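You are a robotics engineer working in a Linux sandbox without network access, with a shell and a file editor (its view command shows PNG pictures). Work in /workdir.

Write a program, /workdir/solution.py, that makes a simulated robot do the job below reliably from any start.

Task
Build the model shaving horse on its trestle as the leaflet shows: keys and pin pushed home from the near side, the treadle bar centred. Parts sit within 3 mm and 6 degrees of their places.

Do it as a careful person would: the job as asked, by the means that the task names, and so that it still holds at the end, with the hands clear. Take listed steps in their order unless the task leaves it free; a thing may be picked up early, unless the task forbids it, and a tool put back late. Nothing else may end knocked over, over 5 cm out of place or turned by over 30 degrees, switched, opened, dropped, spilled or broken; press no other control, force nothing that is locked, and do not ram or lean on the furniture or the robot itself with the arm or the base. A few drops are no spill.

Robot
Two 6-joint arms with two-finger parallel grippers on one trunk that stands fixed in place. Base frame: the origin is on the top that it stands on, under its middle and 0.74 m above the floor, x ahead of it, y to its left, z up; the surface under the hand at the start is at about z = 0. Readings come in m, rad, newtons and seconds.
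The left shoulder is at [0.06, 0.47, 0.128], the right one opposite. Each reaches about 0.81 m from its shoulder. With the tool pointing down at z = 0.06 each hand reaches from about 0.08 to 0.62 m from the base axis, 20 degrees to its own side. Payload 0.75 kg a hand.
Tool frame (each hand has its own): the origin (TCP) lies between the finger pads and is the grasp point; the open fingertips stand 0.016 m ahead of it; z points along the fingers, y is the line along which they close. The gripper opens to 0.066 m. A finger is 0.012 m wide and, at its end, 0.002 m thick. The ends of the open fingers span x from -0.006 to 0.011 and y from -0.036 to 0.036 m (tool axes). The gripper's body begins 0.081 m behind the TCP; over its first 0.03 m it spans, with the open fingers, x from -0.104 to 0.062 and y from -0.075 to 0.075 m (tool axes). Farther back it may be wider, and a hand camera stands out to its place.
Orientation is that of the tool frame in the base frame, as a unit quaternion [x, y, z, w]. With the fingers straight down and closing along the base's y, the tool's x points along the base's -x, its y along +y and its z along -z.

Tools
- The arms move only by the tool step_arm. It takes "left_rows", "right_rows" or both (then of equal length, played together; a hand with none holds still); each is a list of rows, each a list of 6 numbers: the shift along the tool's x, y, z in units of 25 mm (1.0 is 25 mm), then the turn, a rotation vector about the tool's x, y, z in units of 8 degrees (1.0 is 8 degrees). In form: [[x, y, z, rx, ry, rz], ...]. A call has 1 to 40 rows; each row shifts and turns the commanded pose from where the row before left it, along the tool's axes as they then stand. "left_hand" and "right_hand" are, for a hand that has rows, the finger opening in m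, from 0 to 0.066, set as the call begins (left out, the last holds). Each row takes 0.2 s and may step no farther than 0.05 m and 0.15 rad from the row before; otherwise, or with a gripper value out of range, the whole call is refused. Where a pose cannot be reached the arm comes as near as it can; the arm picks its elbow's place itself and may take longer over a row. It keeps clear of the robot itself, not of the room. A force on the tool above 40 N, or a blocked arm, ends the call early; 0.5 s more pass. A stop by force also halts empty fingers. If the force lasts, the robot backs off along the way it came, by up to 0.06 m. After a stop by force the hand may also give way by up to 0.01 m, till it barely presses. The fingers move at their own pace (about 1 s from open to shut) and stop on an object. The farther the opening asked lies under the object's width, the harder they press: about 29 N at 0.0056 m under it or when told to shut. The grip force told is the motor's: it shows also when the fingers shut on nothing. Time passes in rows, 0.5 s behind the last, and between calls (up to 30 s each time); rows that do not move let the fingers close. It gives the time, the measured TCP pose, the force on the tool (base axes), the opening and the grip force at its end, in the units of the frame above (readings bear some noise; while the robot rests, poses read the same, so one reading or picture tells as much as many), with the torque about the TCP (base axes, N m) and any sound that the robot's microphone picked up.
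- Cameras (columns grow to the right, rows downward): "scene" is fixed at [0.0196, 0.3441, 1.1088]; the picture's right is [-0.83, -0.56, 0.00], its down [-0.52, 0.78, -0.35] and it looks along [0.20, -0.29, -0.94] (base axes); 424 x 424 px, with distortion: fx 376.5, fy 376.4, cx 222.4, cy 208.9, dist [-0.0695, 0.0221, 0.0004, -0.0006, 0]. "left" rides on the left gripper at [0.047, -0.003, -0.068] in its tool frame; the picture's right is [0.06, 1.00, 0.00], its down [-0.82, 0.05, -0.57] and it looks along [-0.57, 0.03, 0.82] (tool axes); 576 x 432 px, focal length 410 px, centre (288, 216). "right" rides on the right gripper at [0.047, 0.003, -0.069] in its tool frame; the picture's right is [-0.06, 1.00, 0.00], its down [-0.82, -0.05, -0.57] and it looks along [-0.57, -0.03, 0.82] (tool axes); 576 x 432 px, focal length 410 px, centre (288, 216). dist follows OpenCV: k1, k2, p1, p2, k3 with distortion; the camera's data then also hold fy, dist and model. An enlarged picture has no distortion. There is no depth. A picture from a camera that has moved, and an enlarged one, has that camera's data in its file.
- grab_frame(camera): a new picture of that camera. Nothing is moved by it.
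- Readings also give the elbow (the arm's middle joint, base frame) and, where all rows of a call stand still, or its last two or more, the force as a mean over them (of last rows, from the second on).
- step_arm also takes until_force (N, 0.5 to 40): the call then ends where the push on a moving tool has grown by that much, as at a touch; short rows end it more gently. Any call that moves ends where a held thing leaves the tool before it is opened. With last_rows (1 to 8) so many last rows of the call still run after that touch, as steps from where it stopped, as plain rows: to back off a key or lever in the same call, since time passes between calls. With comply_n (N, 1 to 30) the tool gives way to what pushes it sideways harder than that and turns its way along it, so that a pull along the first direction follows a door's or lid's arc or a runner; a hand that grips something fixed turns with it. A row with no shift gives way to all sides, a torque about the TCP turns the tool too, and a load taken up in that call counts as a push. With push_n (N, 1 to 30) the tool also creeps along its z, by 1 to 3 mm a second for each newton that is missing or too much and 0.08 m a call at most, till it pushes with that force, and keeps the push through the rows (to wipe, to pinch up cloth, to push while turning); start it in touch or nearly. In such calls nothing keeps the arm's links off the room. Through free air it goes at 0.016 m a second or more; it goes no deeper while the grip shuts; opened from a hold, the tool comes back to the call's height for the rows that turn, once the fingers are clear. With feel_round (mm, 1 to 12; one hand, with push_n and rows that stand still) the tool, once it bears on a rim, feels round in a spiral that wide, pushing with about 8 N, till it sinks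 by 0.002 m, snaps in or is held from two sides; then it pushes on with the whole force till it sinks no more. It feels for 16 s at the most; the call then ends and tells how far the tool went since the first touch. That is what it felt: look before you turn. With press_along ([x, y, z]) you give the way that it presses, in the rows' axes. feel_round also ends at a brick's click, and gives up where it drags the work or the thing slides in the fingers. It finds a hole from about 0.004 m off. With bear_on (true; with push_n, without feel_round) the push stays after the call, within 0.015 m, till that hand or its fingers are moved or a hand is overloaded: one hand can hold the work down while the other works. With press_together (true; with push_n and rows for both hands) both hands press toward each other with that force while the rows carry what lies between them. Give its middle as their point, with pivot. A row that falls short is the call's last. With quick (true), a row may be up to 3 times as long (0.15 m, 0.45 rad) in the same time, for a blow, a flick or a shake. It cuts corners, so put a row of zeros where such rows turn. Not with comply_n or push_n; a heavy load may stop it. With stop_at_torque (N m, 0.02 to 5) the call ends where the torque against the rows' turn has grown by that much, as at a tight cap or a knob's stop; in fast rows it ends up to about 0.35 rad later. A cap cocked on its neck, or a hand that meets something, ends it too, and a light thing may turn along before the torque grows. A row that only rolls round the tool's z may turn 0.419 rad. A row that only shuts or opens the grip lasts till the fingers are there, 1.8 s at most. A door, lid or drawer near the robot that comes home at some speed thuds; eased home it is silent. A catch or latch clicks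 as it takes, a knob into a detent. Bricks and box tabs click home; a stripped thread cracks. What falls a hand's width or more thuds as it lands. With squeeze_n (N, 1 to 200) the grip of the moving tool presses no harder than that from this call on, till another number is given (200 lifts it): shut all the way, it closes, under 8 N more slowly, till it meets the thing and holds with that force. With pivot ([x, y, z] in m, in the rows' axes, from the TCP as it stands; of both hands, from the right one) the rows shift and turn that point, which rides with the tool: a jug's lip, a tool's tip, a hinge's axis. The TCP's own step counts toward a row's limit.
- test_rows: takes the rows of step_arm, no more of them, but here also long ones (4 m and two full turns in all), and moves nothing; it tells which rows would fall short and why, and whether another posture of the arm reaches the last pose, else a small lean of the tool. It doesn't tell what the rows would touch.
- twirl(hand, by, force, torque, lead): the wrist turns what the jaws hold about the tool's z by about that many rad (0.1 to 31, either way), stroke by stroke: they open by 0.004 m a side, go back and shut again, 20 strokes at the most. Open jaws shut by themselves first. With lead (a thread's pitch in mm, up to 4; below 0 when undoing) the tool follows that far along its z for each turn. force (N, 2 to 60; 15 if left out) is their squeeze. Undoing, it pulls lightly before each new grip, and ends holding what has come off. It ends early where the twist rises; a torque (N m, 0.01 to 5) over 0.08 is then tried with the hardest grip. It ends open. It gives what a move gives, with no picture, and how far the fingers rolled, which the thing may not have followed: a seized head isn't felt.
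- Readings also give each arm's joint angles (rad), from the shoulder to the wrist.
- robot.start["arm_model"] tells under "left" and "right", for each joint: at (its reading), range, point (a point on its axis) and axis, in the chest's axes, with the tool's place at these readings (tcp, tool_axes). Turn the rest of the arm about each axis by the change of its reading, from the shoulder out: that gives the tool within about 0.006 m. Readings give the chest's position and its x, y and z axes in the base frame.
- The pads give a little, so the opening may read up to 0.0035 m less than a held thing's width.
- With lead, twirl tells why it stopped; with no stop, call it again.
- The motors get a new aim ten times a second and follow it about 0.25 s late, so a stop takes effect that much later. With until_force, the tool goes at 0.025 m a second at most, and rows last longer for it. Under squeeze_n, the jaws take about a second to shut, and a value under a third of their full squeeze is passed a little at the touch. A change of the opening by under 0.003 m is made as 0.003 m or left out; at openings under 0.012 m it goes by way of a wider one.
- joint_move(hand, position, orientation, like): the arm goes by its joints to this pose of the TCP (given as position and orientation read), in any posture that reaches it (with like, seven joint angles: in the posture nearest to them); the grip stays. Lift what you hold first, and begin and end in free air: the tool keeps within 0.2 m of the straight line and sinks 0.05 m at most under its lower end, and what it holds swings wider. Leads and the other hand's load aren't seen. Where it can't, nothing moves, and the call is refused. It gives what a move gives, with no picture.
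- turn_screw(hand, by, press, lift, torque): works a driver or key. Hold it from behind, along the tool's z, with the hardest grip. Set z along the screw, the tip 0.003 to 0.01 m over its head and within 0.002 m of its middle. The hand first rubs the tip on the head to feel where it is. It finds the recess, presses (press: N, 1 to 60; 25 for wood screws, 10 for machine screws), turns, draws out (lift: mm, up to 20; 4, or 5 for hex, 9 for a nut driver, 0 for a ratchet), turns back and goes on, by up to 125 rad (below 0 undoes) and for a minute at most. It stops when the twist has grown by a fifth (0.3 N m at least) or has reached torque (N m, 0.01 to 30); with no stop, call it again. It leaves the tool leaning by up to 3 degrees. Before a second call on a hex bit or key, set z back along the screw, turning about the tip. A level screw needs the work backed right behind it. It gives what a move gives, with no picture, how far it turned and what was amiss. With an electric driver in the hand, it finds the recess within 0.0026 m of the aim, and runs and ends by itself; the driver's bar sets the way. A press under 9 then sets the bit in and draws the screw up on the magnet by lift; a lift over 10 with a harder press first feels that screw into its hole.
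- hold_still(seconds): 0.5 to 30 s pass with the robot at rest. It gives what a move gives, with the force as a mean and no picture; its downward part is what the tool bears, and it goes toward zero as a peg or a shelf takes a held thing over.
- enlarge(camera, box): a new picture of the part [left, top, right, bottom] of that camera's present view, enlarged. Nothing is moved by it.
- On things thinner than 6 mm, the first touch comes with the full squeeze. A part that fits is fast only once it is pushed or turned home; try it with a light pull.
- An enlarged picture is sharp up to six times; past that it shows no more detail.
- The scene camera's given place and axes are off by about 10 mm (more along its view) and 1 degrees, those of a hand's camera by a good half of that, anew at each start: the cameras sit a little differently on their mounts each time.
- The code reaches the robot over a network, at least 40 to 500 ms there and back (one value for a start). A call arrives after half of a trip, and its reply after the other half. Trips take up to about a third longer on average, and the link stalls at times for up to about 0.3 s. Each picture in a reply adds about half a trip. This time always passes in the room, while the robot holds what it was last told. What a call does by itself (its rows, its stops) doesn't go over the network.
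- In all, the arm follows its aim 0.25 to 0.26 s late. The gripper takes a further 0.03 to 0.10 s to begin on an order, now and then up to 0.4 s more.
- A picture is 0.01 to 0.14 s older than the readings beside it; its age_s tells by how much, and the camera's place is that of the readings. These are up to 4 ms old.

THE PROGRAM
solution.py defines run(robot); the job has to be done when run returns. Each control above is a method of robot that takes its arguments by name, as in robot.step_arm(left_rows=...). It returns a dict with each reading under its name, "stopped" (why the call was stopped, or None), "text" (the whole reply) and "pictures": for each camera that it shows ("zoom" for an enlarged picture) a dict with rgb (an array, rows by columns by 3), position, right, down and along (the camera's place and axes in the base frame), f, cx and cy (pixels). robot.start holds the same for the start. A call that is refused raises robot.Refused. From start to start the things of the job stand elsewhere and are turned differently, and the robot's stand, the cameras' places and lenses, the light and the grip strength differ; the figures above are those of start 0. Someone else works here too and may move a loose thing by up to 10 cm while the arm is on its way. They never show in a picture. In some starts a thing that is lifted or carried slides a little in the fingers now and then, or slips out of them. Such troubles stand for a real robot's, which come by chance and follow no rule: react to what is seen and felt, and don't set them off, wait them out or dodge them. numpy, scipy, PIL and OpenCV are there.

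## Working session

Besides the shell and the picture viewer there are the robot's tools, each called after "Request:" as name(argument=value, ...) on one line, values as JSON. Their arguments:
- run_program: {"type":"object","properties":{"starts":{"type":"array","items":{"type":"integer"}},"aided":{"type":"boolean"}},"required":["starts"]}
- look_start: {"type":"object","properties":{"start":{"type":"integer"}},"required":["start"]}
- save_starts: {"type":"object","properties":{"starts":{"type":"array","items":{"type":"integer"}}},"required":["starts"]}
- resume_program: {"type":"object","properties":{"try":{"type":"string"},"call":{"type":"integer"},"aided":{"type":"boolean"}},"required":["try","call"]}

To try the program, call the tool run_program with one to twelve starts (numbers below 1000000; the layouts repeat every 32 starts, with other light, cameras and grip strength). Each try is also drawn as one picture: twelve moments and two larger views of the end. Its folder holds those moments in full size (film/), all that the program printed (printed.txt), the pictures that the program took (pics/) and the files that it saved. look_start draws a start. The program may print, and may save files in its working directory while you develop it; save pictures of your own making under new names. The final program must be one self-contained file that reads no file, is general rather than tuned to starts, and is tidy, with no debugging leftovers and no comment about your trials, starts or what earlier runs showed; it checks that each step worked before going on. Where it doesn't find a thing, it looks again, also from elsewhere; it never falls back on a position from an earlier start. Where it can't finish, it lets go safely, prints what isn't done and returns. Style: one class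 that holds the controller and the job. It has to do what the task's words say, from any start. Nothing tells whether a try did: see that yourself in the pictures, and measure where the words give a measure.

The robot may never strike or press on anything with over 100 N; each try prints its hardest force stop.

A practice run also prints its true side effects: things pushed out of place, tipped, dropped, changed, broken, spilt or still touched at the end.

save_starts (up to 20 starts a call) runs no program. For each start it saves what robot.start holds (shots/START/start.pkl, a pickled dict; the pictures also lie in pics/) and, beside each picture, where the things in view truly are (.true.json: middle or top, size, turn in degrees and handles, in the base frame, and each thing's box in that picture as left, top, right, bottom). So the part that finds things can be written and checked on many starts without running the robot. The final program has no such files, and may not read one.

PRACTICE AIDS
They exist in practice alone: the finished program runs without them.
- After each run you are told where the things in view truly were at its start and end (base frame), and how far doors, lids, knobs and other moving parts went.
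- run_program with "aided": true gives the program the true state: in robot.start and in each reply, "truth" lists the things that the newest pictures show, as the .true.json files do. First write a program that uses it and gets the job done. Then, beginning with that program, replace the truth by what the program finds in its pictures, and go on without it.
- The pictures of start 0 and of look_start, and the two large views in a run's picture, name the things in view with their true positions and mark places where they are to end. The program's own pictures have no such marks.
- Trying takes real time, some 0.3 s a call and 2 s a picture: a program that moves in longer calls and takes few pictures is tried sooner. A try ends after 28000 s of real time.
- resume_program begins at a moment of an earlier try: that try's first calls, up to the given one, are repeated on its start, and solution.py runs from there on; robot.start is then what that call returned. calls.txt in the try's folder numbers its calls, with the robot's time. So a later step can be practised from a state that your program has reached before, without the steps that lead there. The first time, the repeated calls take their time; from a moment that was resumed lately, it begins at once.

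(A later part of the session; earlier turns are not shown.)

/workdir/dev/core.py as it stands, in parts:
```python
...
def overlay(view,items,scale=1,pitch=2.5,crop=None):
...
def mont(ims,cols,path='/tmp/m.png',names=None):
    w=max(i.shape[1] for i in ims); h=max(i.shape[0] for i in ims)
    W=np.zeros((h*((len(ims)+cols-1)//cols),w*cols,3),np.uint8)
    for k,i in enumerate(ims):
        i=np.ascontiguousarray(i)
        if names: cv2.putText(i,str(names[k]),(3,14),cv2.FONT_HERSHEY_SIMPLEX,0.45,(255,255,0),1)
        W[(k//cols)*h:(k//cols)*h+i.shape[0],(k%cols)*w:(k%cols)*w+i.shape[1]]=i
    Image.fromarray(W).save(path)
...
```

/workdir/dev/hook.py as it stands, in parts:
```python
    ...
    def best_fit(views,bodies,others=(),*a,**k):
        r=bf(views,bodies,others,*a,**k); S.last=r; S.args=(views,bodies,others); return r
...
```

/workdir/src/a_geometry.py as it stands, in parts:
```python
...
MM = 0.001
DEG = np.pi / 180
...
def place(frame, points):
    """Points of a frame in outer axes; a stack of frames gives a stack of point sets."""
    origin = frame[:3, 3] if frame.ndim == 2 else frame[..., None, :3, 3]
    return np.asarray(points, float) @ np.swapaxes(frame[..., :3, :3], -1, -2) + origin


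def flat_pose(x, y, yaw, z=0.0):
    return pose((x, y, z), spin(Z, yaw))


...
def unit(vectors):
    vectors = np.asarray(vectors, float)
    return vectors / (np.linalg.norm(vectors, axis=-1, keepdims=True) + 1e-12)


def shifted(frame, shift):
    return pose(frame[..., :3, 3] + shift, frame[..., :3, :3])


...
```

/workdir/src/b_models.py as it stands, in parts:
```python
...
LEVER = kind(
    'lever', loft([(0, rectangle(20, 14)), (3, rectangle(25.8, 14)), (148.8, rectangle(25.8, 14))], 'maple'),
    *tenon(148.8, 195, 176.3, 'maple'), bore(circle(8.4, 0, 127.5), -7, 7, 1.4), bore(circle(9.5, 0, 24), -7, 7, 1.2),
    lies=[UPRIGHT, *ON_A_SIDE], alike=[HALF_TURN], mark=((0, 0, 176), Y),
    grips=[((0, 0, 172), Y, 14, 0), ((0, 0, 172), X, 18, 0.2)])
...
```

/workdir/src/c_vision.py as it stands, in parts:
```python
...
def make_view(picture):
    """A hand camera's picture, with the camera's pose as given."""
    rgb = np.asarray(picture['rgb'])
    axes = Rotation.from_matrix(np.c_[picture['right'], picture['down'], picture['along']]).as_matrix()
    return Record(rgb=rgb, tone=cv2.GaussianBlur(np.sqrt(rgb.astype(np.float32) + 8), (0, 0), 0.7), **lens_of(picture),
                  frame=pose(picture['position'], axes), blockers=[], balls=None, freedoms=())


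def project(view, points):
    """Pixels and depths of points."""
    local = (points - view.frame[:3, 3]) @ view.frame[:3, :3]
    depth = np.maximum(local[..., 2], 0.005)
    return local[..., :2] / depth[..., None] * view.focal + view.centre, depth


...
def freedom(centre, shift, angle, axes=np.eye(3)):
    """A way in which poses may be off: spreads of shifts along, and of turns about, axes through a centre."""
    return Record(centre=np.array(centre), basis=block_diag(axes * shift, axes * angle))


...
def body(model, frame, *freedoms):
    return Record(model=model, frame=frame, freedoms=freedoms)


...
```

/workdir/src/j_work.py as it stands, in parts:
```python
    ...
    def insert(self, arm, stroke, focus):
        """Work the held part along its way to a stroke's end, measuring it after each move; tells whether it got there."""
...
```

View /tmp/m.png

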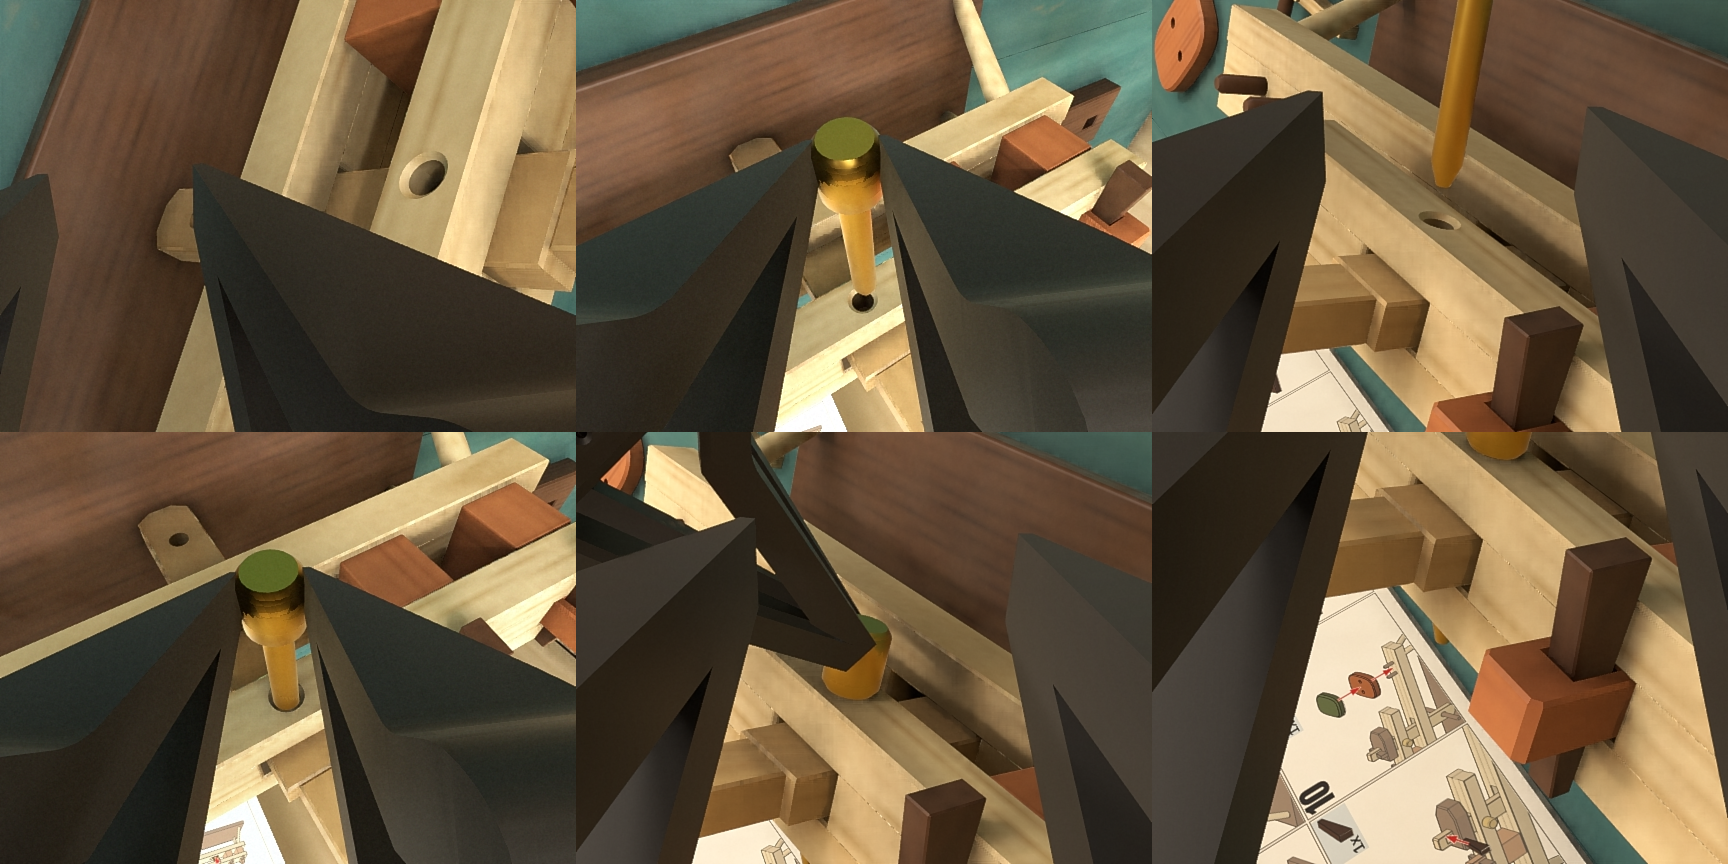

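```bash
cd /workdir && cat > /tmp/a.py <<'EOF'
import sys; sys.path.insert(0,'/workdir/dev')
from core import *
def pic(run,name):
    d=glob.glob(f'/workdir/runs/{run}*')[0]
    j=json.load(open(f'{d}/pics/{name}.json')); j['rgb']=np.array(Image.open(f'{d}/pics/{name}.png').convert('RGB')); return make_view(j)
if __name__=='__main__':
    ims=[]
    for n in ('685_zoom','736_zoom'):
        v=pic('024',n); F=flat_pose(0.447,0.31,-90*DEG,0.008)
        p=place(F,[0,0,0.176])
        # coarse align
        px=project(v,p)[0]; ray=unit(v.frame[:3,:3]@np.r_[(np.array([293,203])-v.centre)/v.focal,1]); d=np.linalg.norm(p-v.frame[:3,3])
        F=shifted(F,v.frame[:3,3]+ray*d-p); p=place(F,[0,0,0.176])
        for a in LEVER.alike:
            r=best_fit([v],[body(LEVER.model,F@a,freedom(p,6*MM,3*DEG))],(),24,12)
            print(n,r.merit,r.share,r.hits)
            ims.append(overlay(v,[(LEVER.model,r.frames[0])],2)[:,300:850])
    mont(ims,4)
EOF
OMP_NUM_THREADS=1 timeout 200 python3 /tmp/a.py
```

```text
685_zoom 220.2464332661467 0.7052194654668029 [[313.4701]]
685_zoom 220.42206733798793 0.7394228897460843 [[298.7268]]
736_zoom 210.54578787267883 0.6915812069102484 [[305.6789]]
736_zoom 217.48922025012976 0.7401233404383972 [[294.5691]]
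```

View /tmp/m.png

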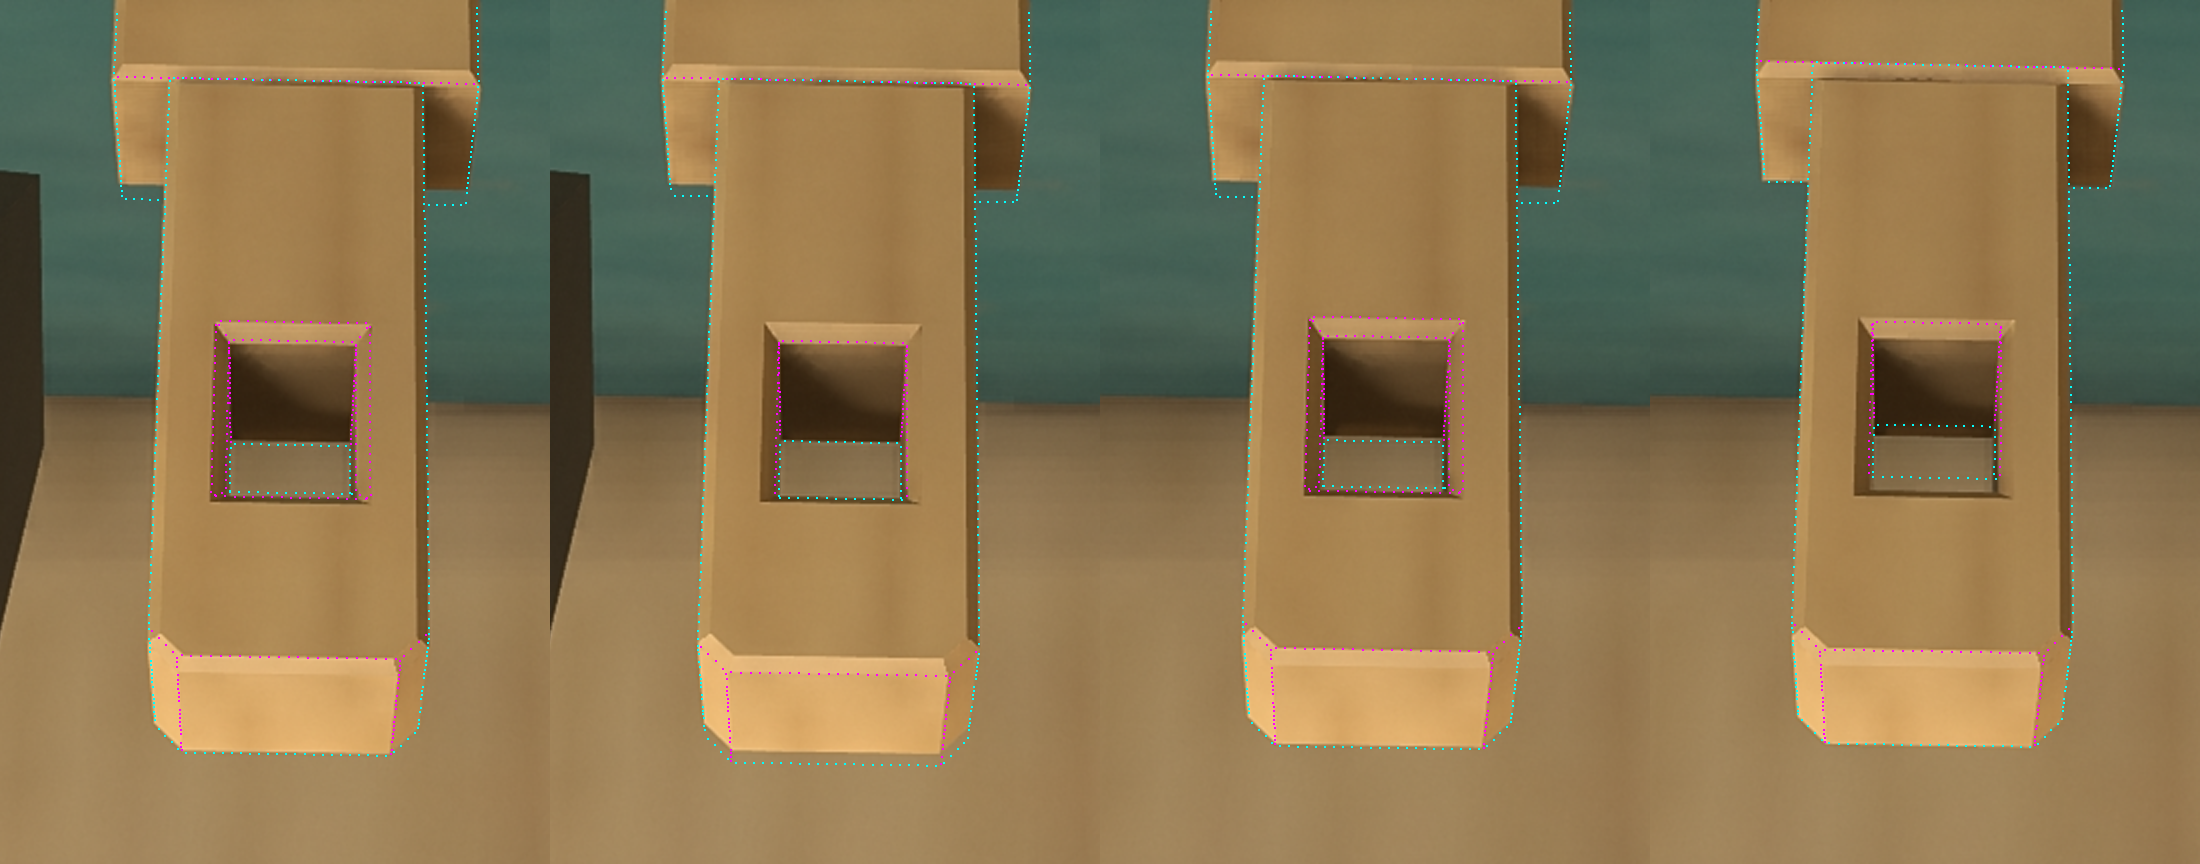

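```bash
cd /workdir && ./tr 024 300 900; python3 - <<'EOF'
import json,glob,collections
c=collections.Counter()
for f in sorted(glob.glob('/workdir/shots/*/pics/000_scene.true.json')):
    d=json.load(open(f)); d=d['things'] if isinstance(d,dict) else d
    for t in d: c[(t['name'],tuple(t['size']),t['tilt'],tuple(t['foot_top_z']))]+=1
for k in sorted(c): print(k,c[k])
EOF
cat dev/exp1.py | head -40; cat mk.sh; cat dev/ed.py
```

```text
340 [342.  25.] -84.0 riser[-155  0 136]0/0 riser[-95 -0 136]0/0 bridge[-69 -1 147]0/0 key[-154  1 162]1/5
370 [342.  25.] -84.0 riser[-155  0 136]0/0 riser[-95 -0 136]0/0 bridge[-69 -1 147]0/0 key[-154  1 162]1/5
521 [343.  25.] -84.0 riser[-155  -1 136]0/0 riser[-95 -1 136]0/0 bridge[-69 -1 147]0/1 key[-154  -5 163]2/5
525 [343.  25.] -84.0 riser[-155  -1 136]0/0 riser[-95 -1 136]0/0 bridge[-69 -1 147]0/1
559 [343.  25.] -84.0 riser[-155  -1 136]0/0 riser[-95 -1 136]0/0 bridge[-69 -1 147]0/1
625 [344.  25.] -84.0 riser[-155  1 136]0/0 riser[-95 -0 136]-1/0 bridge[-69  0 147]0/1 key[-154  -4 163]0/5 key[-94  1 162]0/5
634 [344.  25.] -84.0 riser[-155  1 136]0/0 riser[-95 -0 136]-1/0 bridge[-69  0 147]0/1 key[-154  -4 163]0/5 key[-94  1 162]0/5
655 [344.  25.] -84.0 riser[-155  1 136]0/0 riser[-95 -0 136]-1/0 bridge[-69  0 147]0/1 key[-94  1 162]0/5
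669 [344.  25.] -84.0 riser[-155  1 136]0/0 riser[-95 -0 136]-1/0 bridge[-69  0 147]0/1 key[-94  1 162]0/5
765 [344.  25.] -84.0 riser[-155  1 136]0/0 riser[-95 -0 136]0/0 bridge[-69  0 147]0/1 lever[-35 -0 116]179/0 key[-95 -1 162]0/5
821 [346.  27.] -85.0 riser[-156  -1 136]1/0 riser[-95 -1 136]1/0 bridge[-70  0 147]1/1 lever[-35  0 116]-180/1 pin[-35 -4 146]1/89 key[-156 -10 164]1/5 key[-96 -4 162]1/5
import numpy as np,pickle
def main(e,P,S):
    globals().update({k:v for k,v in S.G.items() if k not in('main',)})
    rec=[]; rng=np.random.default_rng(1)
    L,R=e.arms
    def see(arm):
        v=e.look(arm); err=e.arm_freedom(arm,1.3)
        r=fit([v],[body(t.kind.model,t.frame,err) for t in e.built],e.solids(e.built),8)
        arm.fix=inverse(moved(np.eye(4),err,r.amounts))@arm.fix
    T=e.trestle.frame
    cases=[(L,T@at(-28,0,215)@pose(rotation=hand_axes(0)),-Z),(R,T@at(130,0,165)@pose(rotation=hand_axes(np.pi)),-Z),(L,T@at(-95,-65,165)@pose(rotation=hand_axes(np.pi/2,25*DEG)),T[:3,1])]
    for ci,(arm,tool,way) in enumerate(cases):
        e.park(e.other(arm))
        if not e.travel(arm,joints_for(arm.chain,shifted(tool,-way*.02))): P('no travel',ci); continue
        e.fit_camera(e.look(arm))
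        for strat,(back,least,n,rest) in enumerate([(6,.008,3,2),(4,.005,2,2),(6,.008,6,4)]):
            bias=np.zeros(6)
            for k in range(9):
                tgt=nudged(tool,np.r_[rng.normal(0,1*MM,3),rng.normal(0,.3*DEG,3)])
                goal=e.posture(arm,tgt); run=goal-e.posture(arm,shifted(tgt,-way*back*MM))
                if k==0: sg=np.where(run<0,-1,1)
                run=sg*np.maximum(np.abs(run),least)
                e.follow(arm,[goal+bias-run]*2+[goal+bias-run*(1-(i+1)/n) for i in range(n)],rest=rest)
                a=twist_between(tgt,e.tool(arm)); bias=arm.aim-arm.joints; j=arm.joints; see(arm); b=twist_between(tgt,e.tool(arm))
                c=np.full(6,np.nan)
                if k%3==2:
                    t0=e.tool(arm); d=e.posture(arm,shifted(t0,way*4*MM))-arm.joints; a0=arm.aim
                    d=np.where(d*sg>0,d,0)
                    e.follow(arm,[a0+d/2,a0+d]); see(arm); c=twist_between(shifted(t0,way*4*MM),e.tool(arm))
                rec.append((ci,strat,k,a,b,c,bias,j))
                P(ci,strat,k,'read',a[:3]/MM,'seen',b[:3]/MM,b[3:]/DEG,'on',c[:3]/MM,'bias',(bias*1000).round(1))
        e.park(arm)
    pickle.dump(rec,open('rec.pkl','wb'))
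#!/bin/bash
# mk.sh            -> final solution.py;  mk.sh "opts" -> dev build with hooks
cd /workdir; cat src/*.py > solution.py
if [ $# -gt 0 ]; then printf '\nimport sys; sys.path.insert(0,"/workdir/dev"); import hook; hook.install(globals(),dict(%s))\n' "$1" >> solution.py; fi
timeout 100 python3 -c "exec(open('solution.py').read())"
def sub(path,old,new):
    path='/workdir/'+path; s=open(path).read(); assert s.count(old)==1,(path,old[:50],s.count(old)); open(path,'w').write(s.replace(old,new))
def between(path,a,b,new):
    path='/workdir/'+path; s=open(path).read(); i=s.index(a); j=s.index(b,i) if b else len(s); open(path,'w').write(s[:i]+new+s[j:])Traceback (most recent call last):
  File "<stdin>", line 5, in <module>
KeyError: 'size'
```

```bash
cd /workdir && python3 - <<'EOF'
import json,glob,collections,pickle
c=collections.Counter()
for f in sorted(glob.glob('/workdir/shots/*/pics/000_scene.true.json')):
    d=json.load(open(f)); d=d['things'] if isinstance(d,dict) else d
    for t in d:
        if 'size' in t: c[(t['name'],tuple(t['size']),t['tilt'],tuple(t['foot_top_z']))]+=1
        else: c[(t['name'],str(list(t)))]+=1
for k in sorted(c,key=str): print(k,c[k])
for t in pickle.load(open('runs/024_start3/truth625.pkl','rb')):
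    if 'key' in t['name'] or 'bridge' in t['name'] or 'riser' in t['name']: print(t)
EOF
```

```text
('brass pivot pin', (0.014, 0.014, 0.073), 90, (0.009, 0.023)) 32
('cherry riser', (0.03, 0.042, 0.09), 0, (0.0, 0.09)) 61
('cherry riser', (0.03, 0.042, 0.09), 67, (-0.006, 0.057)) 1
('cherry riser', (0.03, 0.042, 0.09), 90, (0.0, 0.03)) 2
('cherry seat board', (0.058, 0.092, 0.014), 0, (0.0, 0.014)) 32
('green leather seat pad', (0.054, 0.084, 0.015), 0, (0.0, 0.015)) 32
('leaflet', (0.42, 0.193, 0.265), 0, (0.0, 0.265)) 31
('maple lever', (0.026, 0.014, 0.195), 0, (0.008, 0.203)) 31
('model trestle', (0.41, 0.13, 0.128), 0, (0.0, 0.128)) 32
('paint carton', (0.075, 0.042, 0.02), 0, (0.0, 0.02)) 1
('pin rest', (0.2, 0.04, 0.015), 0, (0.0, 0.015)) 32
('slotted block', (0.18, 0.07, 0.024), 0, (0.0, 0.024)) 31
('slotted bridge', (0.22, 0.044, 0.02), 0, (0.0, 0.02)) 32
('tan card box left front ear', "['name', 'centre', 'handles', 'moves', 'axis', 'pivot', 'now', 'shut_open', 'box']") 1
('tapered walnut key', (0.008, 0.056, 0.015), 16, (0.0, 0.029)) 1
('tapered walnut key', (0.008, 0.056, 0.015), 18, (0.0, 0.031)) 1
('tapered walnut key', (0.008, 0.056, 0.015), 5, (-0.005, 0.015)) 60
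('tapered walnut key', (0.008, 0.056, 0.015), 5, (0.007, 0.027)) 24
('tapered walnut key', (0.008, 0.056, 0.015), 8, (0.008, 0.027)) 1
('walnut horse head', (0.066, 0.048, 0.022), 0, (0.0, 0.022)) 32
('walnut treadle bar', (0.009, 0.009, 0.12), 90, (0.012, 0.021)) 32
{'name': 'cherry riser', 'centre': [0.329, 0.179, 0.136], 'size': [0.03, 0.042, 0.09], 'yaw': -84.0, 'tilt': 0, 'foot_top_z': [0.091, 0.181]}
{'name': 'cherry riser', 'centre': [0.334, 0.119, 0.136], 'size': [0.03, 0.042, 0.09], 'yaw': -85.0, 'tilt': 0, 'foot_top_z': [0.091, 0.181]}
{'name': 'slotted bridge', 'centre': [0.337, 0.094, 0.147], 'size': [0.22, 0.044, 0.02], 'yaw': -84.0, 'tilt': 1, 'foot_top_z': [0.136, 0.158]}
{'name': 'tapered walnut key', 'centre': [0.324, 0.178, 0.163], 'size': [0.008, 0.056, 0.015], 'yaw': -84.0, 'tilt': 5, 'foot_top_z': [0.153, 0.173]}
{'name': 'tapered walnut key', 'centre': [0.335, 0.119, 0.162], 'size': [0.008, 0.056, 0.015], 'yaw': -84.0, 'tilt': 5, 'foot_top_z': [0.152, 0.172]}
{'name': 'tapered walnut key', 'centre': [0.521, 0.486, 0.005], 'size': [0.008, 0.056, 0.015], 'yaw': 157.0, 'tilt': 5, 'foot_top_z': [-0.005, 0.015]}
```

```bash
cd /workdir && grep -l "paint carton" shots/*/pics/*.true.json; python3 - <<'EOF'
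import json,glob,collections,pickle
names=collections.defaultdict(list)
for f in sorted(glob.glob('/workdir/shots/*/pics/*.true.json')):
    d=json.load(open(f)); d=d['things'] if isinstance(d,dict) else d
    for t in d:
        if 'carton' in t['name'] or 'box' in t['name']: print(f,t)
EOF
sed -n 1,60p runs/024_start3/calls.txt | cut -c1-150 | sed -n 1,6p; ./lg 024 222 345 | cut -c1-190 | head -90
```

```text
shots/29/pics/000_left.true.json
shots/29/pics/000_right.true.json
shots/29/pics/000_scene.true.json
/workdir/shots/29/pics/000_left.true.json {'name': 'paint carton', 'centre': [0.319, -0.655, 0.01], 'size': [0.075, 0.042, 0.02], 'yaw': -86.0, 'tilt': 0, 'foot_top_z': [0.0, 0.02]}
/workdir/shots/29/pics/000_left.true.json {'name': 'tan card box left front ear', 'centre': [0.243, -0.666, 0.002], 'handles': [[0.233, -0.643, 0.002]], 'moves': 'turns', 'axis': [1.0, 0.0, 0.0], 'pivot': [0.244, -0.695, 0.002], 'now': -0.0, 'shut_open': [90.0, 0.0]}
/workdir/shots/29/pics/000_right.true.json {'name': 'paint carton', 'centre': [0.319, -0.655, 0.01], 'size': [0.075, 0.042, 0.02], 'yaw': -86.0, 'tilt': 0, 'foot_top_z': [0.0, 0.02]}
/workdir/shots/29/pics/000_right.true.json {'name': 'tan card box left front ear', 'centre': [0.243, -0.666, 0.002], 'handles': [[0.233, -0.643, 0.002]], 'moves': 'turns', 'axis': [1.0, 0.0, 0.0], 'pivot': [0.244, -0.695, 0.002], 'now': -0.0, 'shut_open': [90.0, 0.0]}
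/workdir/shots/29/pics/000_scene.true.json {'name': 'paint carton', 'centre': [0.319, -0.655, 0.01], 'size': [0.075, 0.042, 0.02], 'yaw': -86.0, 'tilt': 0, 'foot_top_z': [0.0, 0.02], 'box': [400, 136, 426, 157]}
/workdir/shots/29/pics/000_scene.true.json {'name': 'tan card box left front ear', 'centre': [0.243, -0.666, 0.002], 'handles': [[0.233, -0.643, 0.002]], 'moves': 'turns', 'axis': [1.0, 0.0, 0.0], 'pivot': [0.244, -0.695, 0.002], 'now': -0.0, 'shut_open': [90.0, 0.0], 'box': [415, 158, 433, 175]}
1 0.9 s joint_move
2 1.9 s joint_move
3 5.6 s step_arm
4 9.2 s step_arm
5 13.8 s step_arm
6 14.1 s grab_frame
222 === checkpoint 222 key
222 plan key:loose@[18.7 -34.6 0.5] R cost 5.9 at [0. -23.4 10.4] z [-0. 0. -1.] w 8 relay 
222 plan key:loose@[45.8 -49.9 0.4] R cost 5.9 at [0. -22. 13.] z [0.1 -0. -1.] w 8 relay 
222 plan key:loose@[34.8 -32. 1.6] R cost 5.9 at [0. -23.7 12.9] z [0. -0. -1.] w 8 relay 
222 > inspect key:loose@[18.7 -34.6 0.5]
225 locate #15 sh 0.94 col 0.90 m 135 d [0.2 -0.8 0.1][0.1 0. 0.4] arm [-0.2 0.7 -3.3][-0.4 0.1 0.] 
225 locate #16 sh 0.66 col 0.74 m 65 d [0.3 -0.8 0.1][1.2 -0. 0.6] arm [-0.3 0.7 -3.4][-0.2 0.4 0.] 
227 < inspect (8s)
227 plan key:loose@[18.7 -34.7 0.5] R cost 5.9 at [0. -23.4 10.4] z [-0. 0. -1.] w 8 relay 
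227 > pick R key:loose@[18.7 -34.7 0.5]
231 locate #17 sh 0.90 col 0.82 m 95 d [0.9 -0. 0.][0.2 0. 0.] arm [-0.9 0. -1.7][-0.9 -0. 0.] 
232 glide R by [-0.2 0.6 -14.5] left [-0.8 0.5 -0.3][-0.3 0. -0.1] 
233 glide R by [-1.5 1.2 -21.2] left [0.4 -0.5 0.6][0.1 0.2 -0.2] 
234 locate #18 sh 0.78 col 0.80 m 86 d [0.2 0.1 0.][-0. -0. 0.] arm [-0.2 -0.1 -0.6][0.1 0.1 0.] 
235 glide R by [0.6 -0.3 -2.7] left [0.2 0.1 -0.1][-0.1 -0.1 0.3] 
236 STOP stopped in row 1 (right hand): the force on the tool passed its limit at 41 N (the readings are from after the stop); the
237 glide R by [0. 0. 40.] left [-3.5 -0.5 -3.][-0.5 1.1 0.2] 
238 fit_grip sh 0.45 gap 8.4 [5.6 1.5 12.8][0.2 10.9 -2.7]#19 
238 < pick (8s)
238 > put_down R
241 fit_grip sh 0.34 gap 8.4 [-2.9 -1.1 -0.8][1.7 -7. 0.7]#20 
242 glide R by [-2.6 0.8 -27.7] left [-0.9 -1.6 -0.5][-0. 0.3 -0.2] 
243 glide R by [-0.9 -1.6 -15.5] left [0.1 -0.8 0.2][0.2 0.2 -0.2] 
243 > release R loose
247 glide R by [4.5 1.1 39.7] left [-1.8 -0.7 -0.4][0.2 0.3 0.3] 
247 < release 
247 < put_down (7s)
248 === checkpoint 248 key
248 plan key:loose@[18.6 5.1 0.5] L cost 2.1 at [0. -23.7 12.9] z [-0. 0. -1.] w 8 side 1 end 0 
248 plan key:loose@[45.8 -49.9 0.4] R cost 5.9 at [0. -22. 13.] z [0.1 -0. -1.] w 8 relay 
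248 plan key:loose@[34.8 -32. 1.6] R cost 5.8 at [0. -23.7 12.9] z [0. -0. -1.] w 8 relay 
248 > inspect key:loose@[18.6 5.1 0.5]
251 locate #21 sh 0.00 col -0.99 m 0 d [0. 0. -0.][0. 0. 0.] arm [0. 0. 0.][0. 0. 0.] 
251 locate #22 sh 0.00 col -0.99 m 0 d [0. 0. -0.][0. 0. 0.] arm [0. 0. 0.][0. 0. 0.] 
251 < inspect False 
252 === checkpoint 252 key
252 > search key:lost@[18.6 5.1 0.5]
257 find key:loose@[17. -36.2 0.5] 
257 < search 
257 plan key:loose@[17. -36.2 0.5] R cost 5.9 at [0. -23.4 10.4] z [0. -0. -1.] w 8 relay 
257 plan key:loose@[45.8 -49.9 0.4] R cost 5.9 at [0. -22. 13.] z [0.1 -0. -1.] w 8 relay 
257 plan key:loose@[34.8 -32. 1.6] R cost 5.8 at [0. -23.7 12.9] z [0. -0. -1.] w 8 relay 
257 > inspect key:loose@[34.8 -32. 1.6]
260 locate #23 sh 0.84 col 0.64 m 101 d [-0.4 0.1 0.][-0.1 -0.1 -0.3] arm [0.4 -0.1 -1.6][0.5 0.5 -0.] 
260 locate #24 sh 0.66 col 0.59 m 57 d [-0.4 -0.3 0.][0.1 -0.8 -0.3] arm [0.4 0.3 -1.6][-0. 0.1 0.] 
262 < inspect (7s)
262 plan key:loose@[34.7 -32. 1.6] R cost 5.8 at [0. -23.7 12.9] z [0. -0. -1.] w 8 relay 
262 > pick R key:loose@[34.7 -32. 1.6]
265 locate #25 sh 0.83 col 0.58 m 79 d [0.3 -0.5 0.][-0. -0.1 0.] arm [-0.3 0.5 -1.4][0.2 0.4 0.] 
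266 glide R by [-1.4 -2.9 -18.] left [0.5 0. -0.7][-0.2 0.1 0.2] 
267 glide R by [1.5 -0.2 -21.7] left [-1.2 0.1 -2.5][-0.2 0.1 0.4] 
268 locate #26 sh 0.86 col 0.84 m 90 d [0.1 0. 0.][0.1 0. -0.1] arm [-0.1 -0. -0.6][-0.4 -0.1 0.] 
269 glide R by [-0.9 0.2 -5.9] left [-0.6 0.1 -1.1][-0. 0.1 -0.4] 
271 glide R by [0. 0. 40.] left [-0.8 -0.7 -1.9][-0.1 0.5 0.1] 
272 fit_grip sh 0.91 gap 7.0 [-0.4 -0.1 0.3][0.4 -0.2 -0.1]#27 
272 < pick (7s)
272 > put_down R
276 fit_grip sh 0.87 gap 7.0 [0.4 0.2 -1.][-0.2 1.3 -0.4]#28 
277 glide R by [-1.2 -1.4 -33.1] left [-2. 1.2 1.5][0.8 0.2 0.1] 
278 approach R left [-1.1 -0.1 1.2][0.3 0.3 -0.1] 
279 glide R by [-1.1 -0.1 -13.8] left [-1.2 -0.9 -5.5][-0.1 0.4 -0.1] 
279 > release R loose
283 glide R by [1.8 -0.9 39.9] left [-1.2 -1.9 -2.8][0. 0.5 0.] 
283 < release 
283 < put_down (11s)
284 === checkpoint 284 key
284 plan key:loose@[17. -36.2 0.5] R cost 5.9 at [0. -25.4 12.6] z [0. -0.2 -1.] w 8 relay 
284 plan key:loose@[45.8 -49.9 0.4] R cost 5.9 at [0. -22. 13.] z [0.1 -0. -1.] w 8 relay 
284 plan key:loose@[21.6 -3.1 0.5] L cost 2.1 at [0. -23.7 12.9] z [-0. 0. -1.] w 8 side 1 end 0 
284 > inspect key:loose@[21.6 -3.1 0.5]
287 locate #29 sh 0.93 col 0.82 m 98 d [-0.4 -0.9 -0.][0.2 0. 0.3] arm [0.4 0.9 0.1][-0.5 -0.1 -0.] 
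287 locate #30 sh 0.64 col 0.74 m 46 d [-0.1 -0.6 0.][1.5 2.4 1.4] arm [0.2 0.6 -1.][-0.1 -0.3 -0.1] 
289 < inspect 
289 plan key:loose@[21.5 -3.2 0.5] L cost 2.1 at [0. -23.7 12.9] z [-0. 0. -1.] w 8 side 1 end 0 
289 > pick L key:loose@[21.5 -3.2 0.5]
292 locate #31 sh 0.92 col 0.78 m 70 d [-0.2 0.2 -0.][0.1 0.1 0.5] arm [0.2 -0.2 1.4][-0.4 -0.2 -0.1] 
293 glide L by [-3.7 2.6 -18.3] left [-2.4 -0.9 -0.9][0.2 0.5 -0.1] 
294 approach L left [-2.3 0.5 0.2][-0.3 0.6 0.2] 
295 glide L by [-3.1 1. -20.7] left [-2.5 0. -2.6][0.3 0.2 -0.2] 
296 locate #32 sh 0.91 col 0.77 m 86 d [-0.3 0.1 -0.][0.1 0.2 -0.2] arm [0.3 -0.1 1.][-0.3 -0.6 0.] 
297 glide L by [-3.1 0.3 -7.6] left [-0.6 0.7 -1.6][0.2 0.1 0.2] 
298 approach L left [-2.3 -1.2 -0.7][0. 0.1 0.1] 
299 approach L left [-0.2 -0.1 0.7][-0.1 0.3 0.] 
301 glide L by [0. 0. 40.] left [-1.3 0.9 -3.2][0.2 -0.1 -0.] 
302 fit_grip sh 0.91 gap 7.0 [0. 0.2 -0.7][-0.4 0.3 -0.4]#33 
302 < pick (10s)
305 look_on eye [-11.1 -19.5 4.8] 
306 fit_camera R #34 sh 0.52 [0.4 0.7 -0.2][-0.2 -0.1 0.4] 
307 > insert L
309 fit_camera L sh 0.81 [-0.5 0.7 -0.][-0.3 -0.1 -0.2] 
```

```bash
cd /workdir && for r in 020 021 022; do d=$(ls -d runs/$r*); echo $d; grep -n "inspect" $d/log.txt | head -8; ls $d/pics | grep zoom.png | head -12 | tr '\n' ' '; echo; done; cat shots/3/pics/000_scene.true.json | python3 -c "
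import json,sys
d=json.load(sys.stdin); d=d['things'] if isinstance(d,dict) else d
print([ (t['name'],t['centre'],t['yaw']) for t in d if 'riser' in t['name']])"
```

```text
runs/020_start3

runs/021_start36
029_zoom.png 
runs/022_start3
23:[56 122s]  > inspect riser:loose@[47.36 13.29 -0.16]
26:[61 126s]  < inspect True  
101:[120 165s]  > inspect riser:loose@[61.15 49.38 -0.11]
104:[125 172s]  < inspect True  (7s)
166:[174 206s]  > inspect bridge:loose@[35.79 38.37  0.24]
169:[177 209s]  < inspect True  
079_zoom.png 081_zoom.png 099_zoom.png 103_zoom.png 106_zoom.png 109_zoom.png 112_zoom.png 116_zoom.png 120_zoom.png 123_zoom.png 126_zoom.png 129_zoom.png 
[('cherry riser', [0.474, 0.131, 0.045], 76.0), ('cherry riser', [0.615, 0.489, 0.045], -120.0)]
```

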